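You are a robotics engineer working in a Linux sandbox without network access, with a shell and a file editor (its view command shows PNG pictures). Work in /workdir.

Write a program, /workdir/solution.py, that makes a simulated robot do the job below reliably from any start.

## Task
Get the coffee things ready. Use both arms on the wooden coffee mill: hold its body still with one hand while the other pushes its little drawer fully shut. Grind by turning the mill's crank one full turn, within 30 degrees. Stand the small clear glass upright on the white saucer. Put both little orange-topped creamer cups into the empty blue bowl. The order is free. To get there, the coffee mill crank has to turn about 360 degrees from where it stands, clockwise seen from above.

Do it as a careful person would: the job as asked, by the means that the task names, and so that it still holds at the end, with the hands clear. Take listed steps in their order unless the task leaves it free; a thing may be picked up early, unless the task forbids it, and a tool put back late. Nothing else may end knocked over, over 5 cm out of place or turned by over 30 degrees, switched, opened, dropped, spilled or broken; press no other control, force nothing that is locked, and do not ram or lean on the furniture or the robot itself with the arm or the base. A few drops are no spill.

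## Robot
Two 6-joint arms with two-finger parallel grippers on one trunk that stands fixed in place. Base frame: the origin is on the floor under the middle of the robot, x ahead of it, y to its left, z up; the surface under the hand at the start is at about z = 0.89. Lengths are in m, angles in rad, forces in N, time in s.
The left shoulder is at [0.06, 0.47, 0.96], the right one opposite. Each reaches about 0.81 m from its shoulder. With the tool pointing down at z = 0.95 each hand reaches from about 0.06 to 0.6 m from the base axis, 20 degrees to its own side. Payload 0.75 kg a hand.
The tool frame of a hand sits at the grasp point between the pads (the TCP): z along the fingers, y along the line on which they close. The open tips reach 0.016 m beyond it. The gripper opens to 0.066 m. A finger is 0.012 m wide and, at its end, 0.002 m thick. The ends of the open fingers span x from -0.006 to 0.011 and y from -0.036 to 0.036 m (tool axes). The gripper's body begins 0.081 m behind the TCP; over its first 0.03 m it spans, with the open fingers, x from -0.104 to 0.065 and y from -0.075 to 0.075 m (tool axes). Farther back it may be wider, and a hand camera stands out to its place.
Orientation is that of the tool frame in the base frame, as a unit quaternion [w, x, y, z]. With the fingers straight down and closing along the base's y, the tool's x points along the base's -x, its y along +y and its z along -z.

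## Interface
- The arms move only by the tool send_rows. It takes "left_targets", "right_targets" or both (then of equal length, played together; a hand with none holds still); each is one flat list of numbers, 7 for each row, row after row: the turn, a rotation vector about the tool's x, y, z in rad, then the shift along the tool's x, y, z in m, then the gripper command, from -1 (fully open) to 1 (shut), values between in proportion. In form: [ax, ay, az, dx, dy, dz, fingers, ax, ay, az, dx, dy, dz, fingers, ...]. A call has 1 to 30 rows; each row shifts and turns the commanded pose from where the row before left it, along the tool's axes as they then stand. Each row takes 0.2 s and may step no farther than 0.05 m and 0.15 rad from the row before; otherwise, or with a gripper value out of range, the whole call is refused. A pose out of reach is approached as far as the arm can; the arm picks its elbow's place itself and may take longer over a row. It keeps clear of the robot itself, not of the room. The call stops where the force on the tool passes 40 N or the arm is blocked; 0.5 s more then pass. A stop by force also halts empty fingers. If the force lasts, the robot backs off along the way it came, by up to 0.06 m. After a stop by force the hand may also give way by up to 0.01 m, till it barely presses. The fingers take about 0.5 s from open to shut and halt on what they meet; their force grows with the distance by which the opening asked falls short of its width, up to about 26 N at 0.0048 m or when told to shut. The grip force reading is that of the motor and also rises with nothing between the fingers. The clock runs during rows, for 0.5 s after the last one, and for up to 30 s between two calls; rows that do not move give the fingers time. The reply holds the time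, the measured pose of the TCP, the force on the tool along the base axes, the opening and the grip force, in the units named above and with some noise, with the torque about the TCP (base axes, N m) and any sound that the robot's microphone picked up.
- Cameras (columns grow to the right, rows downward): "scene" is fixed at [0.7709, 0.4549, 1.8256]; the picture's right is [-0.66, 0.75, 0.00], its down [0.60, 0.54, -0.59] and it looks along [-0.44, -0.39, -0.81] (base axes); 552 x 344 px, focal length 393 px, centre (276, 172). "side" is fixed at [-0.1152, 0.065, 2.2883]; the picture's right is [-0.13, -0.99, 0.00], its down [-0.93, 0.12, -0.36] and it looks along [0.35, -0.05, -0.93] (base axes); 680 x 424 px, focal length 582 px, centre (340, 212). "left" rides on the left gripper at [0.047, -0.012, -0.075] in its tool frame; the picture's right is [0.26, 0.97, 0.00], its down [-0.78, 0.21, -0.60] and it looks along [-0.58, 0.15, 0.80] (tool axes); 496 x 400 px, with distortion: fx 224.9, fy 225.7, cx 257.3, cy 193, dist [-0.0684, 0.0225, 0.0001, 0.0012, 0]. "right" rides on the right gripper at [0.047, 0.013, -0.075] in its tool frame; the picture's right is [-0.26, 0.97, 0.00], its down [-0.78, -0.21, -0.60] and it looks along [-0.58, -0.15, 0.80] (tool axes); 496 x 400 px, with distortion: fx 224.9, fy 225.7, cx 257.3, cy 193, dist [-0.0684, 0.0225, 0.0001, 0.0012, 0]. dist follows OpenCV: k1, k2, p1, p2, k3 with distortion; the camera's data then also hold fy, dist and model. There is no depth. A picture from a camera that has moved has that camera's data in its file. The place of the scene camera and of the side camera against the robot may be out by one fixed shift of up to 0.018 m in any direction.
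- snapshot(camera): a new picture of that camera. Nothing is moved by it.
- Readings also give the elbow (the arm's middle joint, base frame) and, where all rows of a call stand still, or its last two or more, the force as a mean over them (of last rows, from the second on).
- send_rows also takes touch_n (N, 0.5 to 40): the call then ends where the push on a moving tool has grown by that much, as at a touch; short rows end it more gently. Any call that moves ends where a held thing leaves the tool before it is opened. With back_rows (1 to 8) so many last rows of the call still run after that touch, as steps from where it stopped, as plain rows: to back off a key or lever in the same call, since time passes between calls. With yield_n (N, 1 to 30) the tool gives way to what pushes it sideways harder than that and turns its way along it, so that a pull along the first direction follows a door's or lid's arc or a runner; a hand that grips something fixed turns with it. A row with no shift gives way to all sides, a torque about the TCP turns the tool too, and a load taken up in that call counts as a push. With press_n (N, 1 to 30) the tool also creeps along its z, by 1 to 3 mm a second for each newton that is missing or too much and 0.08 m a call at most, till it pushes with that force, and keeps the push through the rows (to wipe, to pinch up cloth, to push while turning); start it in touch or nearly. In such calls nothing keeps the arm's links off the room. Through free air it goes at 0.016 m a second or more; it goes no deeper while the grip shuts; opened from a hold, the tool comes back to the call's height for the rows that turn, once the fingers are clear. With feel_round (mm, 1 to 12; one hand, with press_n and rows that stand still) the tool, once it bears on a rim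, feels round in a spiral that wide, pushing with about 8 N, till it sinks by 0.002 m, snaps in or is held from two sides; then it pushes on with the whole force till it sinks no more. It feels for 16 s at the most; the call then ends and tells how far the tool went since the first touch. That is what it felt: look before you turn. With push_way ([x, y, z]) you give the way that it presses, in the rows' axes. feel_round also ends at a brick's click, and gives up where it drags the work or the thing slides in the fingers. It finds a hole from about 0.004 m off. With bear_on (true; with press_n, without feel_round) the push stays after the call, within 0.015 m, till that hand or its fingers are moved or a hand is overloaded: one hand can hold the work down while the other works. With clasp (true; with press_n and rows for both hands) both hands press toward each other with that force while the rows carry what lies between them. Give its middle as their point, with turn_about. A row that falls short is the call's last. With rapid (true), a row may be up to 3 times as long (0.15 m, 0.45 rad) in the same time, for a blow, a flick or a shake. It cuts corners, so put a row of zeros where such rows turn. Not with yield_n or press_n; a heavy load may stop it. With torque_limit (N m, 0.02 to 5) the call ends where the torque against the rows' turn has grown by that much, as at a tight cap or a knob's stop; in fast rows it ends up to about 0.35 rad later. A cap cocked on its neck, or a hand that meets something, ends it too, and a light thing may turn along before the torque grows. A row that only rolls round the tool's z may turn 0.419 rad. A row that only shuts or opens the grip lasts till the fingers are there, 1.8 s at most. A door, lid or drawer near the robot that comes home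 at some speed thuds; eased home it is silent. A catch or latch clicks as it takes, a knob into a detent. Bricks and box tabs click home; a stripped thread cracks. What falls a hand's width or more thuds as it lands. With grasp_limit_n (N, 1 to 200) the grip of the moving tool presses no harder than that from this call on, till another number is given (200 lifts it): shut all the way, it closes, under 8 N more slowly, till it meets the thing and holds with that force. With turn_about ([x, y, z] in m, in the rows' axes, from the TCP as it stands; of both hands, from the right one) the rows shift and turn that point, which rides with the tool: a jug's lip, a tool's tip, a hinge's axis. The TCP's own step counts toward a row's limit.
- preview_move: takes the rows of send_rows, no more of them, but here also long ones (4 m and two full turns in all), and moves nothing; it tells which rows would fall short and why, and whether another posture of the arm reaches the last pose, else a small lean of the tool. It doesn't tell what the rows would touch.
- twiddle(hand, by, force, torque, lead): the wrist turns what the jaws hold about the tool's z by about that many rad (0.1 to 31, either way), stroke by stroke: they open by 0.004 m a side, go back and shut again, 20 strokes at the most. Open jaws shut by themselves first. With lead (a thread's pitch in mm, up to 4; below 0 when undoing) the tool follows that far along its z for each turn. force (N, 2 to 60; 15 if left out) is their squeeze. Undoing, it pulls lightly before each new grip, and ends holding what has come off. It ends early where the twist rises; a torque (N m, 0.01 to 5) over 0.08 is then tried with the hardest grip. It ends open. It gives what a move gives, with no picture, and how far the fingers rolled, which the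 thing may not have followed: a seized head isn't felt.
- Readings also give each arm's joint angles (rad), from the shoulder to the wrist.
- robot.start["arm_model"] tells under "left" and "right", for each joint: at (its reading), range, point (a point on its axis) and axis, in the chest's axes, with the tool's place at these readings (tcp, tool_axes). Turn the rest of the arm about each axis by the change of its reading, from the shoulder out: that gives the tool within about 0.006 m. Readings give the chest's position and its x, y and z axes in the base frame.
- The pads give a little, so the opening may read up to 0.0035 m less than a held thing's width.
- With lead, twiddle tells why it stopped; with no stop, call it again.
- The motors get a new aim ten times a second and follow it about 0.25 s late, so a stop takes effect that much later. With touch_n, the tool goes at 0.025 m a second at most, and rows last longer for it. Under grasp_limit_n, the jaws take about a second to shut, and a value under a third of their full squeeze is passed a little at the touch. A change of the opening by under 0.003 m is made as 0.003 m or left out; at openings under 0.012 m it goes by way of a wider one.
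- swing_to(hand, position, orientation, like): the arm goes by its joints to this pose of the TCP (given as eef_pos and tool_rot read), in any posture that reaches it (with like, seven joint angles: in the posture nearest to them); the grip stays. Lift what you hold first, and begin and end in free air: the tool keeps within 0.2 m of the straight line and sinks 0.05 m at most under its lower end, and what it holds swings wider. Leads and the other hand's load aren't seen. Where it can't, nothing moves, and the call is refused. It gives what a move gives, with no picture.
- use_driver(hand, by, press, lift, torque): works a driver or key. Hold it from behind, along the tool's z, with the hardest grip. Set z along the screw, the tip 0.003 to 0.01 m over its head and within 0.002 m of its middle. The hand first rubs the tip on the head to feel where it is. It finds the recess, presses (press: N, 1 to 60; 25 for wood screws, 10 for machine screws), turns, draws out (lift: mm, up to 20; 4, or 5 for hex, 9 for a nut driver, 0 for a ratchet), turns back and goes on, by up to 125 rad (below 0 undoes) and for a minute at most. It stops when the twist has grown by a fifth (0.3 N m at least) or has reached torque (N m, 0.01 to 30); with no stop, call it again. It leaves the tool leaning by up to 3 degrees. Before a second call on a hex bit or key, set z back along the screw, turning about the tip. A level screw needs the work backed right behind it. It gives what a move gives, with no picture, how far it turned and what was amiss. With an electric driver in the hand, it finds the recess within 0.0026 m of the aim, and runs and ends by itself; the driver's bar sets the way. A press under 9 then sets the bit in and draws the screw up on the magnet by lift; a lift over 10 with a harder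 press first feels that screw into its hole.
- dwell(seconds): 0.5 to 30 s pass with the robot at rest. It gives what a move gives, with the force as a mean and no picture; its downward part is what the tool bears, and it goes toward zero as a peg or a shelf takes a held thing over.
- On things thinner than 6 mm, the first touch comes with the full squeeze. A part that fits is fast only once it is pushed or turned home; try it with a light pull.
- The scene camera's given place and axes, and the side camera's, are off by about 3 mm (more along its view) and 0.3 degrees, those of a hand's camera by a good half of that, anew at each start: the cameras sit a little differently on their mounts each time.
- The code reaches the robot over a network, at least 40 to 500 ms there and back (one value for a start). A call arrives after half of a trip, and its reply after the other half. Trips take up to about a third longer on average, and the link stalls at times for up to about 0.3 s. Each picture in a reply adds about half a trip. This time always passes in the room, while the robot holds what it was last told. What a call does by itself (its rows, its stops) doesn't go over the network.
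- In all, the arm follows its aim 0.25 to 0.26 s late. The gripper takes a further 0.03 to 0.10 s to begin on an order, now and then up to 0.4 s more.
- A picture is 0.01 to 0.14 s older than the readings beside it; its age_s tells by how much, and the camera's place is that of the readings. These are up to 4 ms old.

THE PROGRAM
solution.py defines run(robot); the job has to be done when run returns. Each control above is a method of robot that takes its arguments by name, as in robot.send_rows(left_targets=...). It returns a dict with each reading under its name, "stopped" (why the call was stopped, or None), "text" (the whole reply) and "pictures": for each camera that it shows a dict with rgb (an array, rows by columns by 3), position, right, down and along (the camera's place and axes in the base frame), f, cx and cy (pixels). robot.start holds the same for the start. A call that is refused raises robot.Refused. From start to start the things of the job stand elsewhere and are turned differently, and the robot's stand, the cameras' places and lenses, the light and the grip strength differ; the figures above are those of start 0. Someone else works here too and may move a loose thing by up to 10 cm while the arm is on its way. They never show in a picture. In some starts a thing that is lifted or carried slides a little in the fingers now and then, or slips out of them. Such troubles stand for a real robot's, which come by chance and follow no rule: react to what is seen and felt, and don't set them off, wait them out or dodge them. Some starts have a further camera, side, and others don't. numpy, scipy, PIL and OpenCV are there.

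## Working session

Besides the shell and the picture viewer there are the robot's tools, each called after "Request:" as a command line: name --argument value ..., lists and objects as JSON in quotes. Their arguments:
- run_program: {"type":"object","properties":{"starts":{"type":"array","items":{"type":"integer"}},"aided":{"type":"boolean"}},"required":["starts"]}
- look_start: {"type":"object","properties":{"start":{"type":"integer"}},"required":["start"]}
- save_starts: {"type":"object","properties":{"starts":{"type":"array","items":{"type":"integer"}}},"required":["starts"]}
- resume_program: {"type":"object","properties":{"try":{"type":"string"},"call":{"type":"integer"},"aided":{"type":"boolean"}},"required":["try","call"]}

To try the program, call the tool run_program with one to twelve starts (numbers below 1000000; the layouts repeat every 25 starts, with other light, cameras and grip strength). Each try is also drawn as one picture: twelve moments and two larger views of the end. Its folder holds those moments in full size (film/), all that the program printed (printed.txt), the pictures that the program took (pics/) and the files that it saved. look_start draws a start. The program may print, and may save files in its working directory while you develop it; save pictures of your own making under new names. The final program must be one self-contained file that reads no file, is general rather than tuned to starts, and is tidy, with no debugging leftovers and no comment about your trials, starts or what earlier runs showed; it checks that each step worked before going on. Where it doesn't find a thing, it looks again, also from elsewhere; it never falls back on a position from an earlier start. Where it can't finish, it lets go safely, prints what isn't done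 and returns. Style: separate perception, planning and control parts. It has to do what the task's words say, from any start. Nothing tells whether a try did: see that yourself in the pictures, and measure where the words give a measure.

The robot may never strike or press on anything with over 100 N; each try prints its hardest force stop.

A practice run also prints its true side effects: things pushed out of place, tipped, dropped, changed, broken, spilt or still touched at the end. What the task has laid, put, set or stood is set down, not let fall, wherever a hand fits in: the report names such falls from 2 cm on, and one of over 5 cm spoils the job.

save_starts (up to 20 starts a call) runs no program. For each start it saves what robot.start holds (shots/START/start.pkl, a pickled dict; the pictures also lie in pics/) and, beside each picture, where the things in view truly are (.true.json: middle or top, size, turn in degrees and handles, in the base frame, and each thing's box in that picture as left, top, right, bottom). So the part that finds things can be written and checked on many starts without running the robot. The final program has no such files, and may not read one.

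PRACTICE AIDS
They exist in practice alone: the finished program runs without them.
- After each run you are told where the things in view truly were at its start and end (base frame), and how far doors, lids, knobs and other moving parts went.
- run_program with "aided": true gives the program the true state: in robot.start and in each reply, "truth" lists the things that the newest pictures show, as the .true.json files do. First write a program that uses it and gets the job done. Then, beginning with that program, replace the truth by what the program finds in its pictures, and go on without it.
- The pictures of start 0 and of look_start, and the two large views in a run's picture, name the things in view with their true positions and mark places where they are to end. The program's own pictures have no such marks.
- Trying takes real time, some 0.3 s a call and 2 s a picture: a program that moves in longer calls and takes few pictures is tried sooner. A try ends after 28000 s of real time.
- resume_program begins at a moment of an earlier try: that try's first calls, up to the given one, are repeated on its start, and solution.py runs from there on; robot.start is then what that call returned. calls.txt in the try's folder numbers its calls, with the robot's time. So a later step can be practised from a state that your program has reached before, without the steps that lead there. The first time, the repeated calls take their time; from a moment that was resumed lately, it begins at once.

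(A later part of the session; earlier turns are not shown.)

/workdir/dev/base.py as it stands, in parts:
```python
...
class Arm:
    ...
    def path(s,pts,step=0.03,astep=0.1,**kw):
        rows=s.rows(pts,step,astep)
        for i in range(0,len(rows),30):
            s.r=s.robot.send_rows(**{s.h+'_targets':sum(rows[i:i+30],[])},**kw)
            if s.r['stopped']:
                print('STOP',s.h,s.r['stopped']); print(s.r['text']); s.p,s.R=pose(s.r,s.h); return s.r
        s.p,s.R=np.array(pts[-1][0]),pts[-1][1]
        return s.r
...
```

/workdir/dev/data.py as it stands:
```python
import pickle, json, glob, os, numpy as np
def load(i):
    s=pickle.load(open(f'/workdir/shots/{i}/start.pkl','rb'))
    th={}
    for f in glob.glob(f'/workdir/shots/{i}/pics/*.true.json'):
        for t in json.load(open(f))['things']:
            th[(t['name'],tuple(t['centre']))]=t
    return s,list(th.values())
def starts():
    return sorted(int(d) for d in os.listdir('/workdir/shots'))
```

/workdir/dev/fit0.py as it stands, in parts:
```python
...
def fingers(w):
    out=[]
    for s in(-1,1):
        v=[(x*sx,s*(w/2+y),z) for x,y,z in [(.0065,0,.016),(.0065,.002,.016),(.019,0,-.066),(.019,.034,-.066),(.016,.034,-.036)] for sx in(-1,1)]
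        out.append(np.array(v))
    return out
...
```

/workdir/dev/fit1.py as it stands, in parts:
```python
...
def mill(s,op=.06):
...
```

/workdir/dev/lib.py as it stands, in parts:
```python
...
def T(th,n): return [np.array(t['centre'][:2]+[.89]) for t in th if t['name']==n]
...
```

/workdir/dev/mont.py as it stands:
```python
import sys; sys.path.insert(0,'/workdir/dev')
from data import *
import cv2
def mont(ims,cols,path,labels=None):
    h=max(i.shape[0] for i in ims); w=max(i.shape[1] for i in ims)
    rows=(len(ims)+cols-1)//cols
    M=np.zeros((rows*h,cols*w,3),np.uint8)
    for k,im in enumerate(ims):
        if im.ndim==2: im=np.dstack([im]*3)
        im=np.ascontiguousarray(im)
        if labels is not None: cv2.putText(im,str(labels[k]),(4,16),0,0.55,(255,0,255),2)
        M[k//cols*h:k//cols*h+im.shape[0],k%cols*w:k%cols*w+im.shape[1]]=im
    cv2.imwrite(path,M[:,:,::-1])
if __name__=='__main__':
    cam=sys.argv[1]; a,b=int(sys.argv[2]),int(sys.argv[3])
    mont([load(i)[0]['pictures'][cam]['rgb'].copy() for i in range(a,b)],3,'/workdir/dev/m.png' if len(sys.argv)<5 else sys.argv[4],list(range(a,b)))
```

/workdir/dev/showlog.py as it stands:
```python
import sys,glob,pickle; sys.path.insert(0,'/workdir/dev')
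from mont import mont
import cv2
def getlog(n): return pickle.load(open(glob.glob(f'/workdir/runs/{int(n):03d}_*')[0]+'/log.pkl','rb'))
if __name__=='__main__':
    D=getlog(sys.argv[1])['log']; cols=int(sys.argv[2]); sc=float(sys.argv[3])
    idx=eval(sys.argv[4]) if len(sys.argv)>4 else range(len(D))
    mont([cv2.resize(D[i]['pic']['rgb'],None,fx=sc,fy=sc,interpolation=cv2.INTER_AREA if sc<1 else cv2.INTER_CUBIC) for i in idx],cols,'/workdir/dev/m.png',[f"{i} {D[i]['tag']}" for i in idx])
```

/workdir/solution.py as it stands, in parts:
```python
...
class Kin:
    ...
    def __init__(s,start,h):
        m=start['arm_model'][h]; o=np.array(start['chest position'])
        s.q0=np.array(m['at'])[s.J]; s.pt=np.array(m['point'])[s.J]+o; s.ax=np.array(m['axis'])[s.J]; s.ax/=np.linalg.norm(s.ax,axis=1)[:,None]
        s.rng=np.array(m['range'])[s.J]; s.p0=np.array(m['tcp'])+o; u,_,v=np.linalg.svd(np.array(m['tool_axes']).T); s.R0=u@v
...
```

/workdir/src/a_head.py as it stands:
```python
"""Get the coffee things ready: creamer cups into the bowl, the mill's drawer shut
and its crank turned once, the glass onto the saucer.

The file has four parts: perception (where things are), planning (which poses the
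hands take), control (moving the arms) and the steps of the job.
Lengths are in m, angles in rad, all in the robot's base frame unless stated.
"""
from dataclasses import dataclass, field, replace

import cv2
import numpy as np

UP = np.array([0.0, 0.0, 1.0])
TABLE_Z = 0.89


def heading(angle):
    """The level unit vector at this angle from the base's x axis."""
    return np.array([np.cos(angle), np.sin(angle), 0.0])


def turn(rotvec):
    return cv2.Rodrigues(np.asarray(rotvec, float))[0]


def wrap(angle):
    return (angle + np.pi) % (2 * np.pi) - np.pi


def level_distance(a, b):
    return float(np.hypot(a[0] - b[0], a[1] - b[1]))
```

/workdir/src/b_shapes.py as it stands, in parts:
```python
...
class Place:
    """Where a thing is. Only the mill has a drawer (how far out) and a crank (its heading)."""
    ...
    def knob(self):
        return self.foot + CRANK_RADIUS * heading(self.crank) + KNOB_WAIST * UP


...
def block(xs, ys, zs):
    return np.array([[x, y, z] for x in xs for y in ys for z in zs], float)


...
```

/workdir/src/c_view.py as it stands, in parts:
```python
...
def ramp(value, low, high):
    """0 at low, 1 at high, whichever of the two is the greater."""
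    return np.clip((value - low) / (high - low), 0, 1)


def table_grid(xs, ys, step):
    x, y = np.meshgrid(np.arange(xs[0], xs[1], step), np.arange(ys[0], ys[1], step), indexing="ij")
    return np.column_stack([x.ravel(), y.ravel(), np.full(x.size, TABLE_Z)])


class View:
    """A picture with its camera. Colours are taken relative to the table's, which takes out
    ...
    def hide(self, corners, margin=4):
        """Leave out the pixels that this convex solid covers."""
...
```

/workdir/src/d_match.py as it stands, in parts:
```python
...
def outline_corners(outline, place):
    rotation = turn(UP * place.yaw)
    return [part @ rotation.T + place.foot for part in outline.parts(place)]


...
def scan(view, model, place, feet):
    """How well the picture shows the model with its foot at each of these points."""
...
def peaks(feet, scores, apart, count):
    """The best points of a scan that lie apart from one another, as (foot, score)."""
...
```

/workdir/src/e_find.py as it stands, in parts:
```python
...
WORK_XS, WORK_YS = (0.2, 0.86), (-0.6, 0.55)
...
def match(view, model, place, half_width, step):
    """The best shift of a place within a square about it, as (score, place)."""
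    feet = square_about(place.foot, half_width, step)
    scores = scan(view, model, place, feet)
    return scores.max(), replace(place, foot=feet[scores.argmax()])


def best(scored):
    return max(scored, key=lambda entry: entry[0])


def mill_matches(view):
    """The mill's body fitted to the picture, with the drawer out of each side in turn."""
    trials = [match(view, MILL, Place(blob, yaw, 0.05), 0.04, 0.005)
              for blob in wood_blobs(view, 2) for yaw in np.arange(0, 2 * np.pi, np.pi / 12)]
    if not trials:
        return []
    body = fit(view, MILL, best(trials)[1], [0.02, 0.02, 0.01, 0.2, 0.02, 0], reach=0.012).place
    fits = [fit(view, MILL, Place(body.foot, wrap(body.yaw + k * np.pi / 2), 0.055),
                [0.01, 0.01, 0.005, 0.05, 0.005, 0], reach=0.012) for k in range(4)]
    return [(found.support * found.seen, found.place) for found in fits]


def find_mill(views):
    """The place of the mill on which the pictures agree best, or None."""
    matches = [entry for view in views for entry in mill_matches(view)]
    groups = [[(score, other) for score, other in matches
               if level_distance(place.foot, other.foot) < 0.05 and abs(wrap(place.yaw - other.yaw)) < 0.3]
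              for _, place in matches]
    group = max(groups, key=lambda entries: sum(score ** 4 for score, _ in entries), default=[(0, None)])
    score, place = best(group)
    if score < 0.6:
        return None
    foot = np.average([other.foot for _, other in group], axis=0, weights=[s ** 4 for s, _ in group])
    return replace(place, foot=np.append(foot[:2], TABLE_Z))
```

View /workdir/dev/m.png

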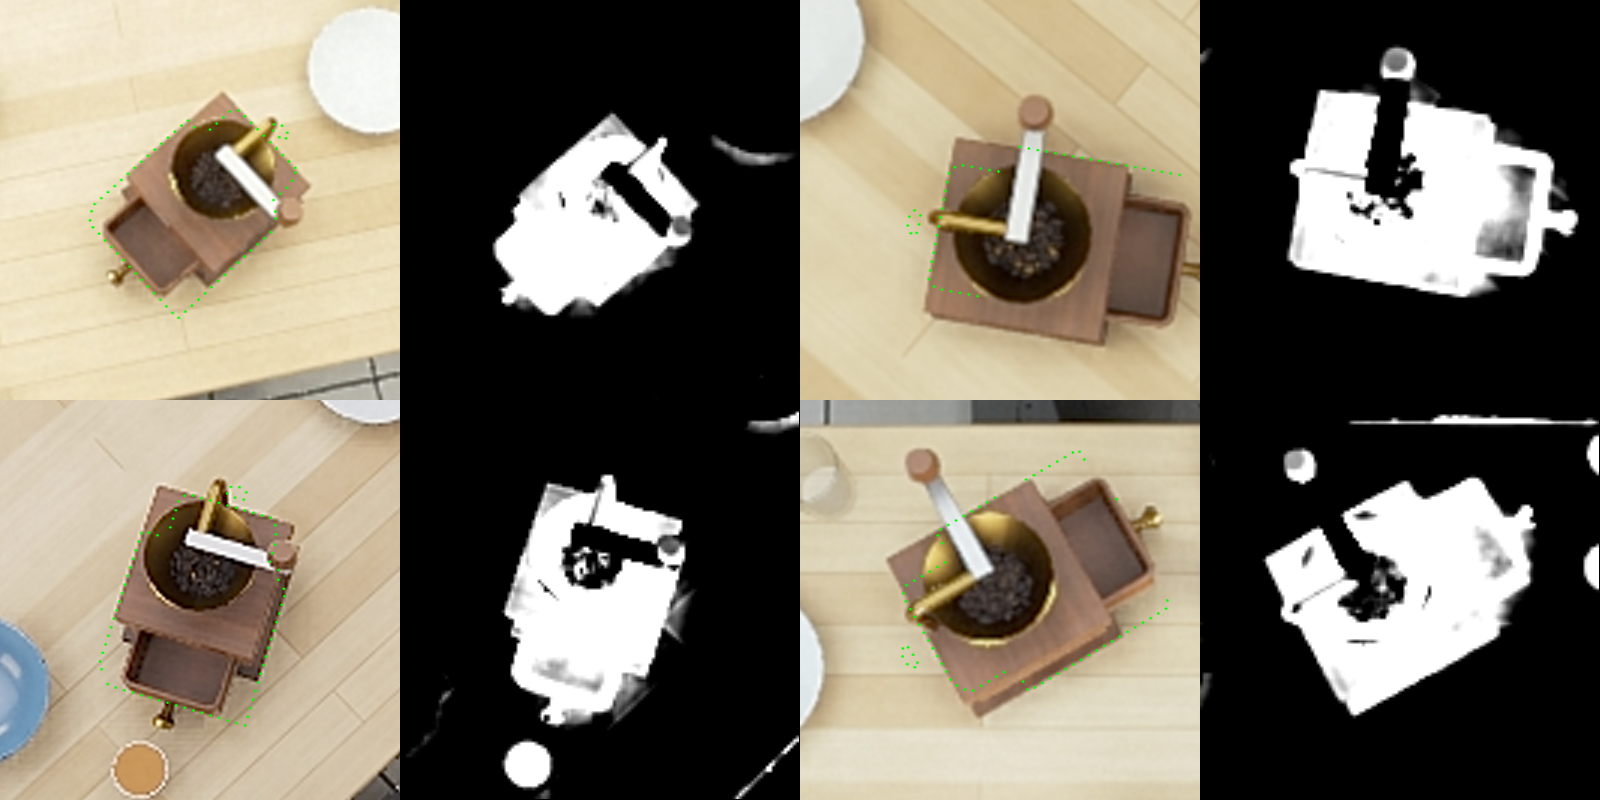

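```bash
cd /workdir; python - <<'E'
s=open('src/e_find.py').read()
a=s.index('def mill_matches'); b=s.index('def find_mill')
s=s[:a]+'''def mill_matches(view):
    """The mill fitted to the picture with its drawer out of each side in turn, as (score, place)."""
    def attempt(blob, yaw):
        return match(view, MILL, Place(blob - 0.025 * heading(yaw), wrap(yaw), 0.055), 0.05, 0.005)

    trials = [attempt(blob, yaw) + (blob,)
              for blob in wood_blobs(view, 2) for yaw in np.arange(0, 2 * np.pi, np.pi / 12)]
    if not trials:
        return []
    _, rough, blob = best(trials)
    yaw = fit(view, MILL, rough, [0.02, 0.02, 0.01, 0.2, 0.02, 0], reach=0.012).place.yaw
    fits = [fit(view, MILL, attempt(blob, yaw + k * np.pi / 2)[1], [0.01, 0.01, 0.005, 0.05, 0.005, 0], reach=0.01)
            for k in range(4)]
    return [(found.support * found.seen, found.place) for found in fits]


'''+s[b:]+'''

def find_round(views, model, count, taken=()):
    """The likeliest feet of a round thing as (foot, score), best first. `taken` holds
    (point, radius) for the spots where it cannot be."""
    step = 0.005
    feet = table_grid(WORK_XS, WORK_YS, step)
    maps = np.array([scan(view, model, Place(feet[0]), feet) for view in views], np.float32)
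    for point, radius in taken:
        maps[:, np.linalg.norm(feet[:, :2] - point[:2], axis=1) < radius] = 0
    # The cameras disagree by a centimetre or two, so each one's scores are spread that far.
    disc = cv2.getStructuringElement(cv2.MORPH_ELLIPSE, (9, 9))
    columns = len(np.arange(*WORK_YS, step))
    spread = np.array([cv2.dilate(scores.reshape(-1, columns), disc).ravel() for scores in maps])
    found = []
    for foot, score in peaks(feet, (spread.max(0) + spread.mean(0)) / 2, 0.06, count):
        near = np.flatnonzero(np.linalg.norm(feet - foot, axis=1) < 0.03)
        tops = maps[:, near].argmax(1)
        found.append((np.average(feet[near[tops]], axis=0, weights=maps[:, near].max(1) ** 4 + 1e-9), score))
    return found
'''
open('src/e_find.py','w').write(s)
E
cd dev; cat > t11.py <<'E'
from lib import *
t0=time.time(); R={}
for i in starts()[int(sys.argv[1])::2]:
  s,th=load(i); tr=T(th,'hand coffee mill')[0]
  for cams in (('scene',),('scene','side')):
    V=[View(s['pictures'][c]) for c in cams]; m=find_mill(V)
    if m is None or level_distance(m.foot,tr)>.035 or abs(wrap(m.yaw-np.radians(120)))>.05: print(i,cams,'mill',m); continue
    for v in V:
        for p in outline_corners(MILL[0],m): v.hide(p,1)
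    taken=[(m.foot,.09)]
    for n,M,k,r in [('cereal bowl',BOWL,1,.09),('saucer',SAUCER,1,.09),('creamer cup',CUP,2,.05),('small glass',GLASS,1,.05)]:
        F=find_round(V,M,k+1,taken); tr_=T(th,n)
        d=[min(level_distance(f,t) for t in tr_) for f,_ in F]
        taken+=[(f,r) for f,_ in F[:k]]
        R.setdefault((n,len(cams)),[]).append((max(d[:k]),F[k-1][1],F[k][1] if len(F)>k else 0))
        if max(d[:k])>.035 or (len(F)>k and F[k][1]>F[k-1][1]-.08): print(i,len(cams),n,[(f[:2].round(2).tolist(),round(float(s),2),round(x,3)) for (f,s),x in zip(F,d)])
print(time.time()-t0)
for c in R: print(c,np.percentile(R[c],[0,10,50,90,100],axis=0).round(3).T.tolist())
E
OMP_NUM_THREADS=1 python t11.py 0 > /tmp/a & OMP_NUM_THREADS=1 python t11.py 1 > /tmp/b; wait; cat /tmp/a /tmp/b
```

```text
2 1 small glass [([0.3, -0.21], 0.61, 0.028), ([0.56, -0.52], 0.56, 0.419)]
22 1 creamer cup [([0.59, -0.55], 0.71, 0.964), ([0.4, 0.4], 0.65, 0.015), ([0.3, 0.36], 0.59, 0.016)]
30 1 creamer cup [([0.39, 0.31], 0.68, 0.019), ([0.57, -0.57], 0.59, 0.875), ([0.25, 0.25], 0.5, 0.022)]
38 1 small glass [([0.27, -0.36], 0.49, 0.015), ([0.54, -0.18], 0.42, 0.304)]
52 1 small glass [([0.6, -0.42], 0.49, 0.371), ([0.75, -0.25], 0.43, 0.446)]
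146.01424098014832
('cereal bowl', 1) [[0.005, 0.008, 0.013, 0.019, 0.023], [0.825, 0.889, 0.951, 0.993, 1.0], [0.224, 0.24, 0.318, 0.381, 0.438]]
('saucer', 1) [[0.002, 0.009, 0.013, 0.023, 0.03], [0.876, 0.996, 1.0, 1.0, 1.0], [0.359, 0.413, 0.517, 0.588, 0.628]]
('creamer cup', 1) [[0.003, 0.007, 0.014, 0.027, 0.964], [0.592, 0.596, 0.81, 0.915, 0.993], [0.239, 0.296, 0.492, 0.599, 0.755]]
('small glass', 1) [[0.001, 0.008, 0.014, 0.028, 0.371], [0.487, 0.622, 0.871, 0.981, 0.991], [0.388, 0.421, 0.526, 0.604, 0.723]]
('cereal bowl', 2) [[0.007, 0.009, 0.013, 0.018, 0.02], [0.956, 0.972, 0.987, 0.998, 1.0], [0.222, 0.251, 0.299, 0.356, 0.398]]
('saucer', 2) [[0.006, 0.009, 0.013, 0.018, 0.022], [0.969, 0.99, 1.0, 1.0, 1.0], [0.333, 0.378, 0.433, 0.479, 0.56]]
('creamer cup', 2) [[0.007, 0.009, 0.012, 0.017, 0.02], [0.632, 0.679, 0.874, 0.933, 0.981], [0.267, 0.301, 0.436, 0.548, 0.596]]
('small glass', 2) [[0.004, 0.008, 0.014, 0.02, 0.024], [0.62, 0.737, 0.887, 0.952, 0.969], [0.373, 0.407, 0.47, 0.563, 0.586]]
1 1 creamer cup [([0.28, 0.09], 0.73, 0.012), ([0.68, -0.46], 0.53, 0.683), ([0.67, -0.54], 0.49, 0.743)]
5 1 creamer cup [([0.42, 0.33], 0.83, 0.016), ([0.62, -0.54], 0.74, 0.865), ([0.59, -0.58], 0.73, 0.896)]
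5 2 creamer cup [([0.42, 0.32], 0.93, 0.011), ([0.28, 0.26], 0.69, 0.012), ([0.59, -0.58], 0.66, 0.893)]
11 1 creamer cup [([0.64, 0.33], 0.63, 0.012), ([0.73, -0.44], 0.61, 0.773), ([0.73, -0.54], 0.59, 0.868)]
11 1 small glass [([0.42, -0.25], 0.69, 0.013), ([0.43, -0.21], 0.62, 0.041)]
21 1 creamer cup [([0.54, 0.35], 0.58, 0.011), ([0.41, 0.3], 0.54, 0.01), ([0.79, -0.58], 0.53, 0.948)]
25 1 saucer [([0.48, -0.26], 1.0, 0.036), ([0.68, -0.46], 0.58, 0.286)]
25 1 small glass [([0.35, -0.42], 0.86, 0.054), ([0.54, -0.6], 0.59, 0.271)]
25 2 small glass [([0.35, -0.4], 0.91, 0.036), ([0.54, -0.59], 0.51, 0.267)]
27 1 small glass [([0.31, -0.17], 0.59, 0.015), ([0.42, 0.48], 0.56, 0.678)]
29 1 small glass [([0.3, -0.38], 0.8, 0.037), ([0.31, -0.37], 0.53, 0.02)]
31 1 creamer cup [([0.42, 0.4], 0.97, 0.019), ([0.57, 0.35], 0.89, 0.019), ([0.62, -0.5], 0.81, 0.875)]
47 1 creamer cup [([0.41, 0.42], 0.82, 0.003), ([0.58, -0.54], 0.69, 0.953), ([0.3, 0.37], 0.64, 0.006)]
53 1 creamer cup [([0.52, 0.29], 0.83, 0.022), ([0.59, -0.56], 0.73, 0.806), ([0.45, 0.23], 0.7, 0.02)]
53 1 small glass [([0.32, -0.17], 0.7, 0.038), ([0.45, 0.23], 0.65, 0.395)]
59 1 small glass [([0.36, -0.4], 0.46, 0.179), ([0.42, -0.32], 0.41, 0.082)]
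145.95184111595154
('cereal bowl', 1) [[0.002, 0.009, 0.015, 0.021, 0.031], [0.853, 0.877, 0.938, 0.999, 1.0], [0.255, 0.259, 0.313, 0.369, 0.44]]
('saucer', 1) [[0.003, 0.01, 0.017, 0.023, 0.036], [0.861, 0.957, 1.0, 1.0, 1.0], [0.36, 0.413, 0.525, 0.563, 0.648]]
('creamer cup', 1) [[0.004, 0.009, 0.017, 0.776, 0.953], [0.494, 0.571, 0.742, 0.931, 0.98], [0.17, 0.341, 0.492, 0.717, 0.833]]
('small glass', 1) [[0.001, 0.007, 0.018, 0.037, 0.179], [0.461, 0.586, 0.877, 0.985, 0.992], [0.371, 0.433, 0.53, 0.645, 0.77]]
('cereal bowl', 2) [[0.009, 0.011, 0.015, 0.019, 0.021], [0.907, 0.965, 0.984, 1.0, 1.0], [0.224, 0.253, 0.298, 0.325, 0.339]]
('saucer', 2) [[0.007, 0.009, 0.013, 0.018, 0.03], [0.966, 0.989, 1.0, 1.0, 1.0], [0.314, 0.392, 0.437, 0.513, 0.616]]
('creamer cup', 2) [[0.011, 0.012, 0.014, 0.018, 0.028], [0.66, 0.718, 0.86, 0.943, 0.984], [0.236, 0.326, 0.455, 0.63, 0.74]]
('small glass', 2) [[0.003, 0.008, 0.014, 0.021, 0.036], [0.593, 0.74, 0.913, 0.962, 0.97], [0.358, 0.427, 0.472, 0.538, 0.652]]
```

```bash
cd /workdir; ls runs/006_start4 runs/006_start4/film; python - <<'E'
import cv2,glob,numpy as np,sys
sys.path.insert(0,'dev')
from mont import mont
fs=sorted(glob.glob('runs/006_start4/film/*.png'))
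ims=[cv2.imread(f)[:,:,::-1] for f in fs]; print([i.shape for i in ims])
g=lambda im:(255*(im/255.)**.55).astype(np.uint8)
mont([cv2.resize(g(ims[k]),None,fx=1.4,fy=1.4,interpolation=cv2.INTER_CUBIC) for k in (2,4,7,9)],2,'dev/m.png')
E
```

```text
runs/006_start4:
calls.txt
film
film.png
log.pkl
pics
printed.txt
solution.py

runs/006_start4/film:
00_0s.png
01_6s.png
02_11s.png
03_16s.png
04_17s.png
05_22s.png
06_33s.png
07_39s.png
08_43s.png
09_48s.png
10_50s.png
11_50s.png
[(400, 640, 3), (400, 640, 3), (400, 640, 3), (400, 640, 3), (400, 640, 3), (400, 640, 3), (400, 640, 3), (400, 640, 3), (400, 640, 3), (400, 640, 3), (400, 640, 3), (400, 640, 3)]
```

View /workdir/dev/m.png

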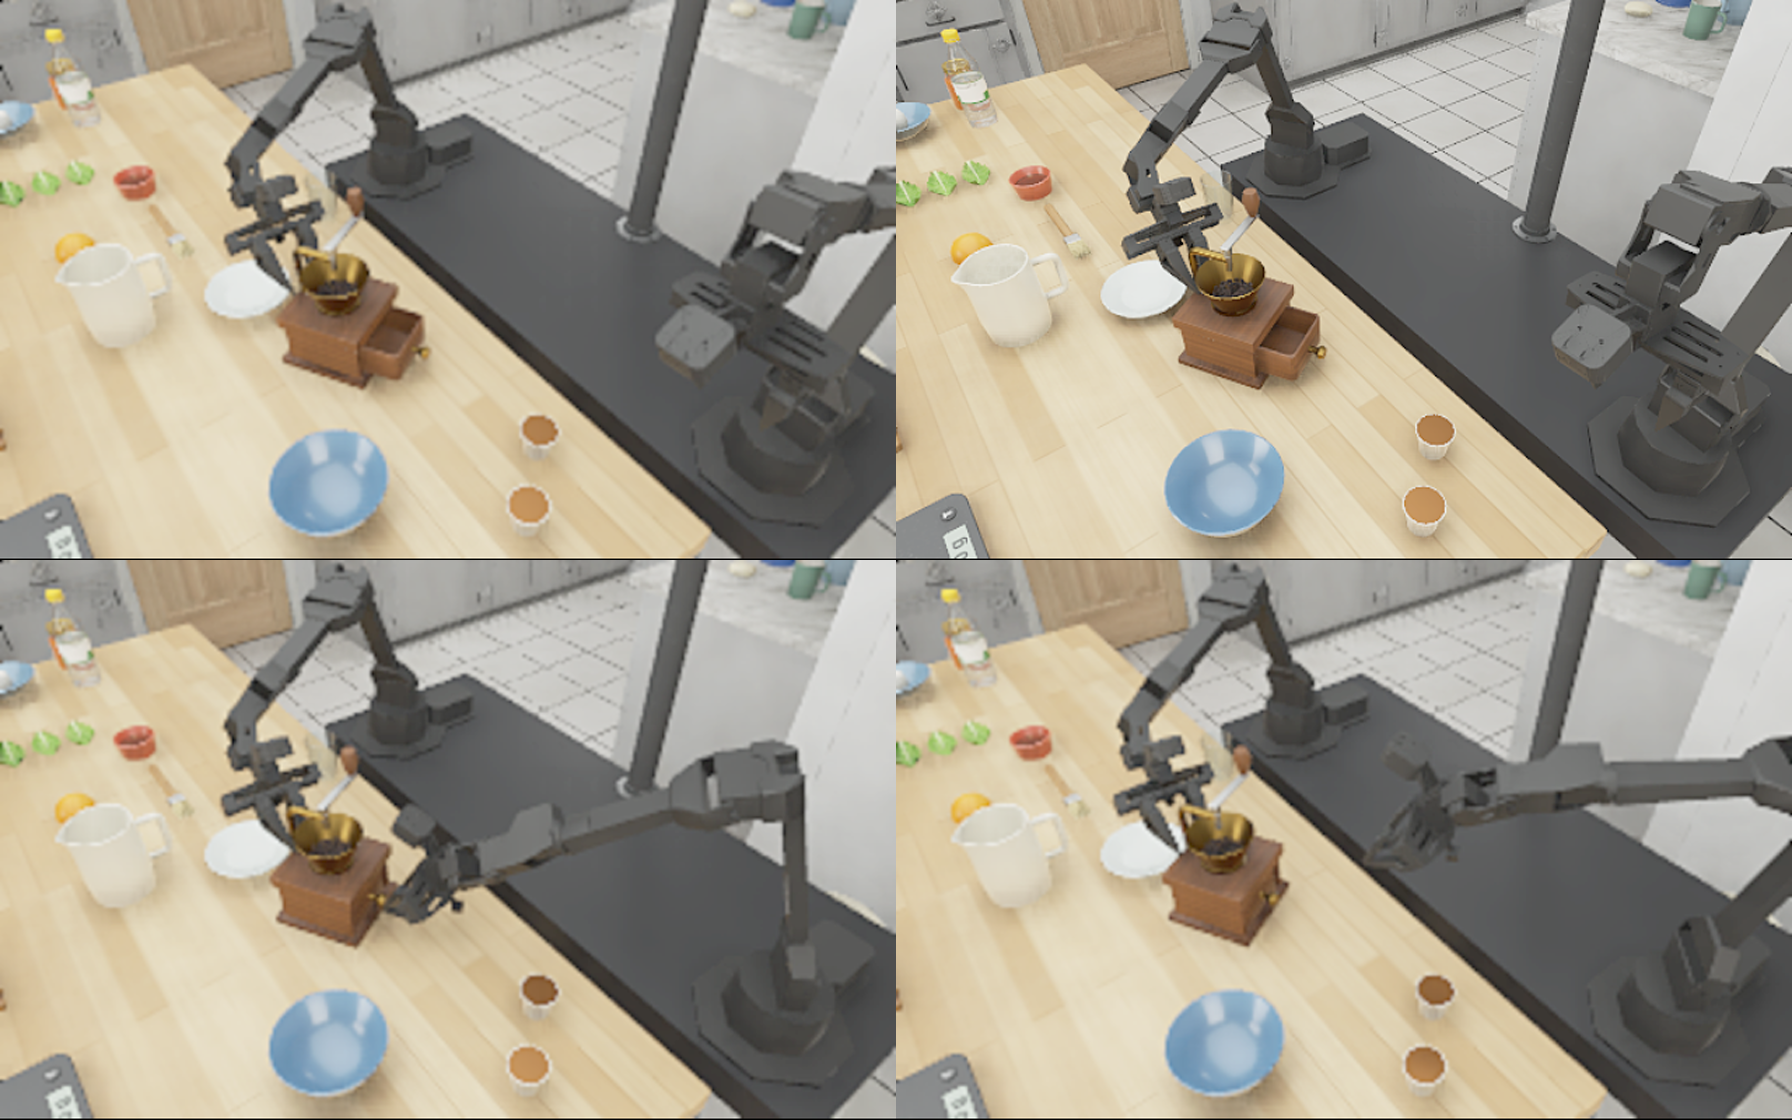

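```bash
cd /workdir; cat > src/f_plan.py <<'E'
# ======================================================================================
# Planning: poses, reach and room
# ======================================================================================

FULL_OPENING = 0.066
FINGERTIPS = 0.016
ROOM = 0.025  # the gap that plans try to keep between the arm and the things


@dataclass(frozen=True)
class Pose:
    """A pose of the TCP. The fingers close along a level line and point `tilt` away from
    straight down, toward the heading `yaw`."""
    position: np.ndarray
    yaw: float
    tilt: float

    @cached_property
    def axes(self):
        level, down = np.sin(self.tilt), np.cos(self.tilt)
        ahead = heading(self.yaw)
        return np.column_stack([-down * ahead - level * UP, heading(self.yaw + np.pi / 2), level * ahead - down * UP])

    def points(self, local):
        return local @ self.axes.T + self.position

    def shifted(self, shift):
        return replace(self, position=self.position + shift)

    def backed(self, distance):
        return self.shifted(-distance * self.axes[:, 2])

    def steps_to(self, goal, step, angle):
        """Evenly spaced poses from just after this one up to the goal."""
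        way, swing, tip = goal.position - self.position, wrap(goal.yaw - self.yaw), goal.tilt - self.tilt
        count = int(max(np.linalg.norm(way) / step, np.hypot(swing, tip) / angle)) + 1
        return [Pose(self.position + way * share, self.yaw + swing * share, self.tilt + tip * share)
                for share in np.arange(1, count + 1) / count]


def filled(xs, ys, zs, spacing=0.014):
    return block(*(np.linspace(low, high, int((high - low) / spacing) + 2) for low, high in (xs, ys, zs)))


@lru_cache(maxsize=None)
def hand_points(opening):
    """Points all over the hand, in the tool's frame: rail, mount, camera and fingers."""
    parts = [filled((-0.022, 0.022), (-0.075, 0.075), (-0.111, -0.07)),
             filled((-0.104, -0.03), (-0.028, 0.028), (-0.12, -0.078)),
             filled((0.03, 0.065), (-0.024, 0.024), (-0.1, -0.083)),
             filled((0.04, 0.057), (-0.024, 0.024), (-0.075, -0.068))]
    for z in np.linspace(-0.066, FINGERTIPS, 9):
        width = np.interp(z, (-0.066, -0.036, FINGERTIPS), (0.019, 0.016, 0.0065))
        inner, outer = opening / 2, opening / 2 + np.interp(z, (-0.036, FINGERTIPS), (0.034, 0.002))
        parts.append(block((-width, 0, width), (-outer, -inner, inner, outer), (z,)))
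    return np.vstack(parts)


@dataclass(frozen=True)
class Solid:
    """An upright obstacle: a rectangle (`half`, turned by `yaw`) grown by a radius that may
    change from its bottom to its top. With no rectangle it is a cylinder or a cone."""
    foot: np.ndarray
    heights: tuple
    radii: tuple = (0.0, 0.0)
    half: tuple = (0.0, 0.0)
    yaw: float = 0.0

    def distances(self, points):
        local = points - self.foot
        cos, sin = np.cos(self.yaw), np.sin(self.yaw)
        x = np.abs(local[:, 0] * cos + local[:, 1] * sin) - self.half[0]
        y = np.abs(local[:, 1] * cos - local[:, 0] * sin) - self.half[1]
        aside = outside_by(x, y) - np.interp(local[:, 2], self.heights, self.radii)
        return outside_by(aside, np.maximum(self.heights[0] - local[:, 2], local[:, 2] - self.heights[1]))


def outside_by(a, b):
    """The signed distance from a corner, given those from its two faces."""
    return np.hypot(np.maximum(a, 0), np.maximum(b, 0)) + np.minimum(np.maximum(a, b), 0)


TABLE = Solid(TABLE_Z * UP, (-0.5, -0.01), half=(3, 3))


def pillar(foot, radius, height):
    return Solid(foot, (-0.1, height), (radius, radius))


def mill_solids(mill):
    """The mill without its crank."""
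    front = DRAWER_FRONT + mill.drawer
    return [Solid(mill.foot, (-0.1, MILL_TOP), half=(0.066, 0.066), yaw=mill.yaw),
            Solid(mill.point(front / 2, 0, 0), (-0.1, 0.066), half=(front / 2, 0.048), yaw=mill.yaw),
            Solid(mill.point(front + 0.01, 0, 0), (0.03, 0.052), (0.011, 0.011), (0.005, 0), mill.yaw),
            Solid(mill.foot, (MILL_TOP, 0.146), (0.028, 0.05)),
            Solid(mill.point(POST_X / 2, 0, 0), (0.168, 0.179), (0.005, 0.005), (-POST_X / 2, 0), mill.yaw)]


def crank_solids(mill):
    """The crank's arm and its knob."""
    middle = (mill.foot + mill.knob()) / 2
    return [Solid(np.append(middle[:2], mill.foot[2]), (0.18, 0.2), (0.007, 0.007), (CRANK_RADIUS / 2, 0), mill.crank),
            Solid(mill.knob(), (-0.03, 0.014), (0.013, 0.013))]


class Arm:
    """The build of one arm: what it reaches, and what it comes near."""

    def __init__(self, start, side):
        model = start["arm_model"][side]
        shoulder, elbow, wrist = np.array(model["point"])[[1, 3, 5]]
        self.shoulder = shoulder + start["chest position"]
        self.upper, self.fore = np.linalg.norm(elbow - shoulder), np.linalg.norm(wrist - elbow)
        self.hand = np.linalg.norm(model["tcp"] - wrist)
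        self.longest = self.upper + self.fore - 0.008

    def bearing(self, point):
        return np.arctan2(point[1] - self.shoulder[1], point[0] - self.shoulder[0])

    def sag(self, pose):
        """How far the hand stays under its aim after it has been raised or drawn in."""
        return 0.055 * level_distance(pose.position, self.shoulder) ** 2 + 0.002

    def to_wrist(self, pose):
        return pose.position - self.hand * pose.axes[:, 2] - self.shoulder

    def within_reach(self, pose):
        """The pose, drawn toward the shoulder if it lies too far out."""
        wrist = self.to_wrist(pose)
        level = np.hypot(wrist[0], wrist[1])
        excess = level - np.sqrt(max(self.longest ** 2 - wrist[2] ** 2, 0.01))
        return pose.shifted(-max(excess, 0) / level * wrist * [1, 1, 0])

    def forearm(self, pose):
        """The way from the elbow, which stands up, to the wrist."""
        wrist = self.to_wrist(pose)
        stretch = np.linalg.norm(wrist)
        droop = np.arccos(np.clip((stretch ** 2 + self.fore ** 2 - self.upper ** 2) / (2 * stretch * self.fore), -1, 1))
        slope = np.arcsin(wrist[2] / stretch) - droop
        return np.cos(slope) * heading(np.arctan2(wrist[1], wrist[0])) + np.sin(slope) * UP

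    def strain(self, pose):
        """How awkward a pose is: near full stretch, cramped, or with a straight wrist."""
        wrist = self.to_wrist(pose)
        stretch, level = np.linalg.norm(wrist), np.hypot(wrist[0], wrist[1])
        bend = np.arccos(np.clip(self.forearm(pose) @ pose.axes[:, 2], -1, 1))
        if stretch > self.longest or stretch < 0.17 or level < 0.07 or bend > 1.9:
            return np.inf
        return (0.4 * ramp(stretch, self.longest - 0.025, self.longest) ** 2 + 0.5 * ramp(level, 0.16, 0.07) ** 2
                + 0.5 * ramp(stretch, 0.23, 0.17) ** 2 + ramp(bend, 0.4, 0.0) ** 2)

    def gaps(self, pose, local_points, solids):
        """For each solid, how near the hand (with its load) and the forearm come to it."""
        wrist = self.shoulder + self.to_wrist(pose)
        links = np.vstack([wrist + np.outer(np.linspace(0, 0.08, 4), pose.axes[:, 2]),
                           wrist - np.outer(np.linspace(0.03, self.fore, 8), self.forearm(pose))])
        points = np.vstack([links, pose.points(local_points)])
        girth = np.where(np.arange(len(points)) < len(links), 0.035, 0)
        return np.array([(solid.distances(points) - girth).min() for solid in solids])

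    def cost(self, poses, opening, solids):
        """The cost of passing through these poses; infinite if one is out of reach or collides."""
        strain = max(self.strain(pose) for pose in poses)
        if np.isinf(strain):
            return strain
        return strain + crowding(np.min([self.gaps(pose, hand_points(opening), solids) for pose in poses], axis=0))


def crowding(gaps):
    return np.inf if gaps.min() < -0.004 else float((np.maximum(1 - gaps / ROOM, 0) ** 2).sum())


def cheapest(options):
    """The best of some (cost, plan) pairs, or (infinity, None)."""
    cost, plan = min(options, key=lambda option: option[0], default=(np.inf, None))
    return cost, plan if np.isfinite(cost) else None


def plan_route(arm, start, goal, local_points, solids):
    """Poses that lead from the start to the goal clear of the solids: straight if there is room,
    else higher up or round by the side."""
    way = goal.position - start.position
    aside = heading(np.arctan2(way[1], way[0]) + np.pi / 2)
    ends = [arm.gaps(pose, local_points, solids) for pose in (start, goal)]
    wanted = np.minimum(ROOM, np.minimum(*ends) - 0.002)

    def rated(corners):
        corners = [start] + [arm.within_reach(pose) for pose in corners] + [goal]
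        legs = list(zip(corners, corners[1:]))
        gaps = np.min([arm.gaps(pose, local_points, solids) for a, b in legs for pose in a.steps_to(b, 0.025, 0.2)], 0)
        length = sum(np.linalg.norm(b.position - a.position) for a, b in legs)
        return length + 30 * np.maximum(wanted - gaps, 0).sum(), corners[1:]

    straight = rated([])
    if straight[0] <= np.linalg.norm(way) + 1e-6:
        return straight[1]
    options = [straight]
    for rise in (0.0, 0.04, 0.09, 0.16, 0.25):
        height = max(start.position[2], goal.position[2]) + rise
        if rise and height > TABLE_Z + 0.42:
            break
        first, last = (pose.shifted((height - pose.position[2]) * UP) for pose in (start, goal))
        middle = Pose((first.position + last.position) / 2, start.yaw + wrap(goal.yaw - start.yaw) / 2,
                      (start.tilt + goal.tilt) / 2)
        options += [rated([first, middle.shifted(detour * aside), last]) for detour in (0, -0.06, 0.06, -0.13, 0.13)]
    return cheapest(options)[1]


def degrees(first, last, step):
    return np.radians(np.arange(first, last + 1, step))


def viewpoint(point, yaw, tilt, distance):
    """The pose whose camera has the point this far off, in the clear part of its picture."""
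    pose = Pose(point, yaw, tilt)
    return pose.shifted(-pose.axes @ (np.array([0.047, 0, -0.075]) + distance * np.array([-0.33, 0, 0.94])))


def plan_look(arm, point, distance, solids, yaw=None, tilt=0.35):
    """A viewpoint for the point, as near to the wished yaw and tilt as reach and room allow."""
    yaw = arm.bearing(point) if yaw is None else yaw
    options = []
    for swing, lean, back in product(degrees(-45, 45, 15), degrees(-10, 60, 10), (0, 0.04, 0.08)):
        pose = viewpoint(point, yaw + swing, lean, distance + back)
        preference = 0.5 * swing ** 2 + 0.5 * (lean - tilt) ** 2 + 4 * back
        options.append((preference + arm.cost([pose, pose.shifted(-0.015 * UP)], FULL_OPENING, solids), pose))
    return cheapest(options)[1]
E
cat > src/h_control.py <<'E'
# ======================================================================================
# Control: one hand
# ======================================================================================

class Setback(Exception):
    """A step went wrong in a way that calls for another look and another try."""


class Hand:
    """Moves one hand and takes its pictures. The joints are soft, so the hand rests some way off
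    its aim: `pose` is where it is, `aim` where it has been told to be."""

    def __init__(self, robot, side):
        self.robot, self.side = robot, side
        self.arm = Arm(robot.start, side)
        self.fingers = -1.0
        self._read(robot.start)
        self._aim_where_it_is()

    def _read(self, reply):
        w, *vector = reply[f"{self.side}_tool_rot"]
        self.axes = Rotation.from_quat([*vector, w]).as_matrix()
        yaw = np.arctan2(-self.axes[0, 1], self.axes[1, 1])
        tilt = np.arctan2(self.axes[:, 2] @ heading(yaw), -self.axes[2, 2])
        self.pose = Pose(np.array(reply[f"{self.side}_eef_pos"]), yaw, tilt)
        self.opening = reply[f"{self.side}_gripper_width"]

    def _aim_where_it_is(self):
        self.aim, self._aim_axes = self.pose, self.axes

    def _send(self, rows, **options):
        reply = self.robot.send_rows(**{f"{self.side}_targets": [float(x) for row in rows for x in row]}, **options)
        self._read(reply)
        if reply["stopped"]:
            self._aim_where_it_is()
            raise Setback(f"the {self.side} hand was stopped: {reply['stopped']}")

    def follow(self, corners, step=0.035):
        """Takes the aim through these poses, by this step in each row of 0.2 s."""
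        rows = []
        for corner in corners:
            for pose in map(self.arm.within_reach, self.aim.steps_to(corner, step, min(4 * step, 0.12))):
                rotation = Rotation.from_matrix(self._aim_axes.T @ pose.axes).as_rotvec()
                parts = int(max(np.linalg.norm(rotation) / 0.145, np.linalg.norm(pose.position - self.aim.position) / 0.049)) + 1
                for part in range(parts):
                    axes = self._aim_axes @ turn(rotation * part / parts)
                    rows.append([*rotation / parts, *axes.T @ (pose.position - self.aim.position) / parts, self.fingers])
                self.aim, self._aim_axes = pose, pose.axes
        for first in range(0, len(rows), 30):
            self._send(rows[first:first + 30])

    def travel(self, corners, step=0.035):
        """Passes through these poses, or a little above them, never under."""
        self.follow([pose.shifted(self.arm.sag(pose) * UP) for pose in corners], step)

    def glide(self, goal, step=0.008):
        """Goes on to the goal, making up for the lag that the hand has now."""
        lag = np.clip(self.aim.position - self.pose.position, -0.025, 0.025)
        self.follow([goal.shifted(lag)], step)

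    def settle(self, goal, tolerance=0.002):
        for _ in range(3):
            if np.linalg.norm(goal.position - self.pose.position) < tolerance:
                return
            self.glide(goal)

    def approach(self, goal, distance):
        """Lines up this far behind the goal and moves in along the fingers."""
        self.follow([goal.backed(distance)], 0.015)
        self.settle(goal.backed(distance))
        for left in np.linspace(distance, 0, int(distance / 0.02) + 2)[1:]:
            self.glide(goal.backed(left))

    def press(self, way, farthest, step=0.003):
        """Steps along a way until the hand no longer follows. False if it met nothing."""
        progress = [self.pose.position @ way]
        while progress[-1] - progress[0] < farthest and len(progress) * step < farthest + 0.02:
            self.follow([self.aim.shifted(step * way)])
            progress.append(self.pose.position @ way)
            if len(progress) > 2 and progress[-1] - progress[-3] < 0.7 * step:
                return True
        return False

    def withdraw(self, distance, rise=0.0):
        """Draws back along the fingers, having first taken up the arm's slack."""
        here = replace(self.aim, position=self.pose.position + rise * UP)
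        self.travel([here, here.backed(distance)], 0.012)

    def open(self, opening=FULL_OPENING):
        self.fingers = float(np.clip(1 - 2 * opening / FULL_OPENING, -1, 1))
        self._send([[0] * 6 + [self.fingers]])

    def shut(self, force):
        self.fingers = 1.0
        self._send([[0] * 6 + [self.fingers]], grasp_limit_n=force)

    def picture(self):
        return self.robot.snapshot(camera=self.side)["pictures"][self.side]
E
sed -i 's/^from dataclasses import dataclass, field, replace/from dataclasses import dataclass, replace\nfrom functools import cached_property, lru_cache\nfrom itertools import product/; s/^import numpy as np/import numpy as np\nfrom scipy.spatial.transform import Rotation/' src/a_head.py
cat > dev/build.sh <<'E'
#!/bin/bash
# build.sh [extra dev files...] : concatenates src/*.py and the extras into solution.py
cd /workdir
python - "$@" <<'P'
import glob,sys
parts=[open(f).read().strip('\n') for f in sorted(glob.glob('src/*.py'))+['dev/'+a for a in sys.argv[1:]]]
open('solution.py','w').write('\n\n\n'.join(parts)+'\n')
P
python -m py_compile solution.py && wc -l solution.py
E
chmod +x dev/build.sh
cat > dev/hook.py <<'E'
import pickle
np.set_printoptions(precision=4,suppress=True,linewidth=170)
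LOG=[]; TRUTH={}; LAST={}
class Spy:
    def __init__(s,robot):
        s._r=robot; s.start=robot.start; s.Refused=robot.Refused; s._note(robot.start); s.n=0
    def _note(s,r):
        if 'clock' in r: LAST.update({k:v for k,v in r.items() if k not in('pictures','arm_model')})
        if r.get('truth'):
            for n in {t['name'] for t in r['truth']}: TRUTH[n]=[t for t in r['truth'] if t['name']==n]
    def __getattr__(s,name):
        def call(**kw):
            r=getattr(s._r,name)(**kw); s._note(r); s.n+=1
            if name=='snapshot':
                c=kw['camera']; pic=dict(r['pictures'][c])
                LOG.append(dict(tag='%s %d'%(c,s.n),h=c,cam=c,pic=pic,r=dict(LAST),truth={k:list(v) for k,v in TRUTH.items()}))
            if r.get('stopped'): print('   !! stopped',s.n,r['stopped'])
            return r
        return call
def dump(robot): pickle.dump(dict(log=LOG,start=robot.start),open('log.pkl','wb'))
def true_foot(n,k=0): return np.array(TRUTH[n][k]['centre'][:2]+[TABLE_Z])
def brief(n): return [{k:v for k,v in t.items() if k not in('name','size','box','handles','axis','pivot','moves','shut_open')} for t in TRUTH.get(n,[])]
def show(h,tag=''): print('  ',tag,h.side,'t',LAST['clock'],'p',h.pose.position,'lag',((h.pose.position-h.aim.position)*1e3).round(1),'F',LAST[h.side+'_wrist_force'],'w',h.opening,LAST[h.side+'_grip_force'])
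E
cat > dev/e6.py <<'E'
def run(robot):
    robot=Spy(robot); h=Hand(robot,'left'); bowl=true_foot('cereal bowl'); cups=[true_foot('creamer cup',k) for k in (0,1)]
    print('bowl',bowl,'cups',cups)
    far=level_distance(bowl,h.arm.shoulder)>.65
    tilt=np.radians(55 if far else 25); by=h.arm.bearing(bowl)
    for cup,off in zip(cups,(0.012,-0.04) if far else (0.027,-0.027)):
        yaw=h.arm.bearing(cup)
        h.travel([viewpoint(cup+.042*UP,yaw,.35,.17)]); h.picture()
        g=Pose(cup+.03*UP,yaw,tilt)
        h.travel([g.backed(.07)]); h.picture(); h.approach(g,.05); show(h,'at cup'); h.picture()
        h.shut(8); show(h,'grip'); print(brief('creamer cup'))
        p=Pose(bowl+off*heading(by)+.039*UP,by,tilt)
        h.travel([g.shifted(.075*UP)],.015); show(h,'lifted'); print(brief('creamer cup'))
        h.travel([p.shifted(.066*UP-.1*heading(by))],.025); show(h,'pre'); h.picture()
        h.travel([p.shifted(.066*UP)],.02); show(h,'over'); h.picture()
        h.follow([p.shifted(.045*UP)],.01); show(h,'down'); h.glide(p.shifted(.03*UP)); show(h,'down')
        prog=[]
        for k in range(16):
            h.follow([h.aim.shifted(-.003*UP)]); prog.append(h.pose.position[2]); show(h,'step')
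            if len(prog)>3 and prog[-4]-prog[-1]<.003: break
        print(brief('creamer cup'),brief('cereal bowl')); h.picture()
        h.open(.062); print(brief('creamer cup')); h.withdraw(.08,.005); show(h,'back'); print(brief('creamer cup'),brief('cereal bowl'))
        h.travel([h.arm.within_reach(viewpoint(bowl+.05*UP,by,.6 if far else .2,.2))]); h.picture()
    dump(robot)
E
dev/build.sh hook.py e6.py
```

```text
873 solution.py
```

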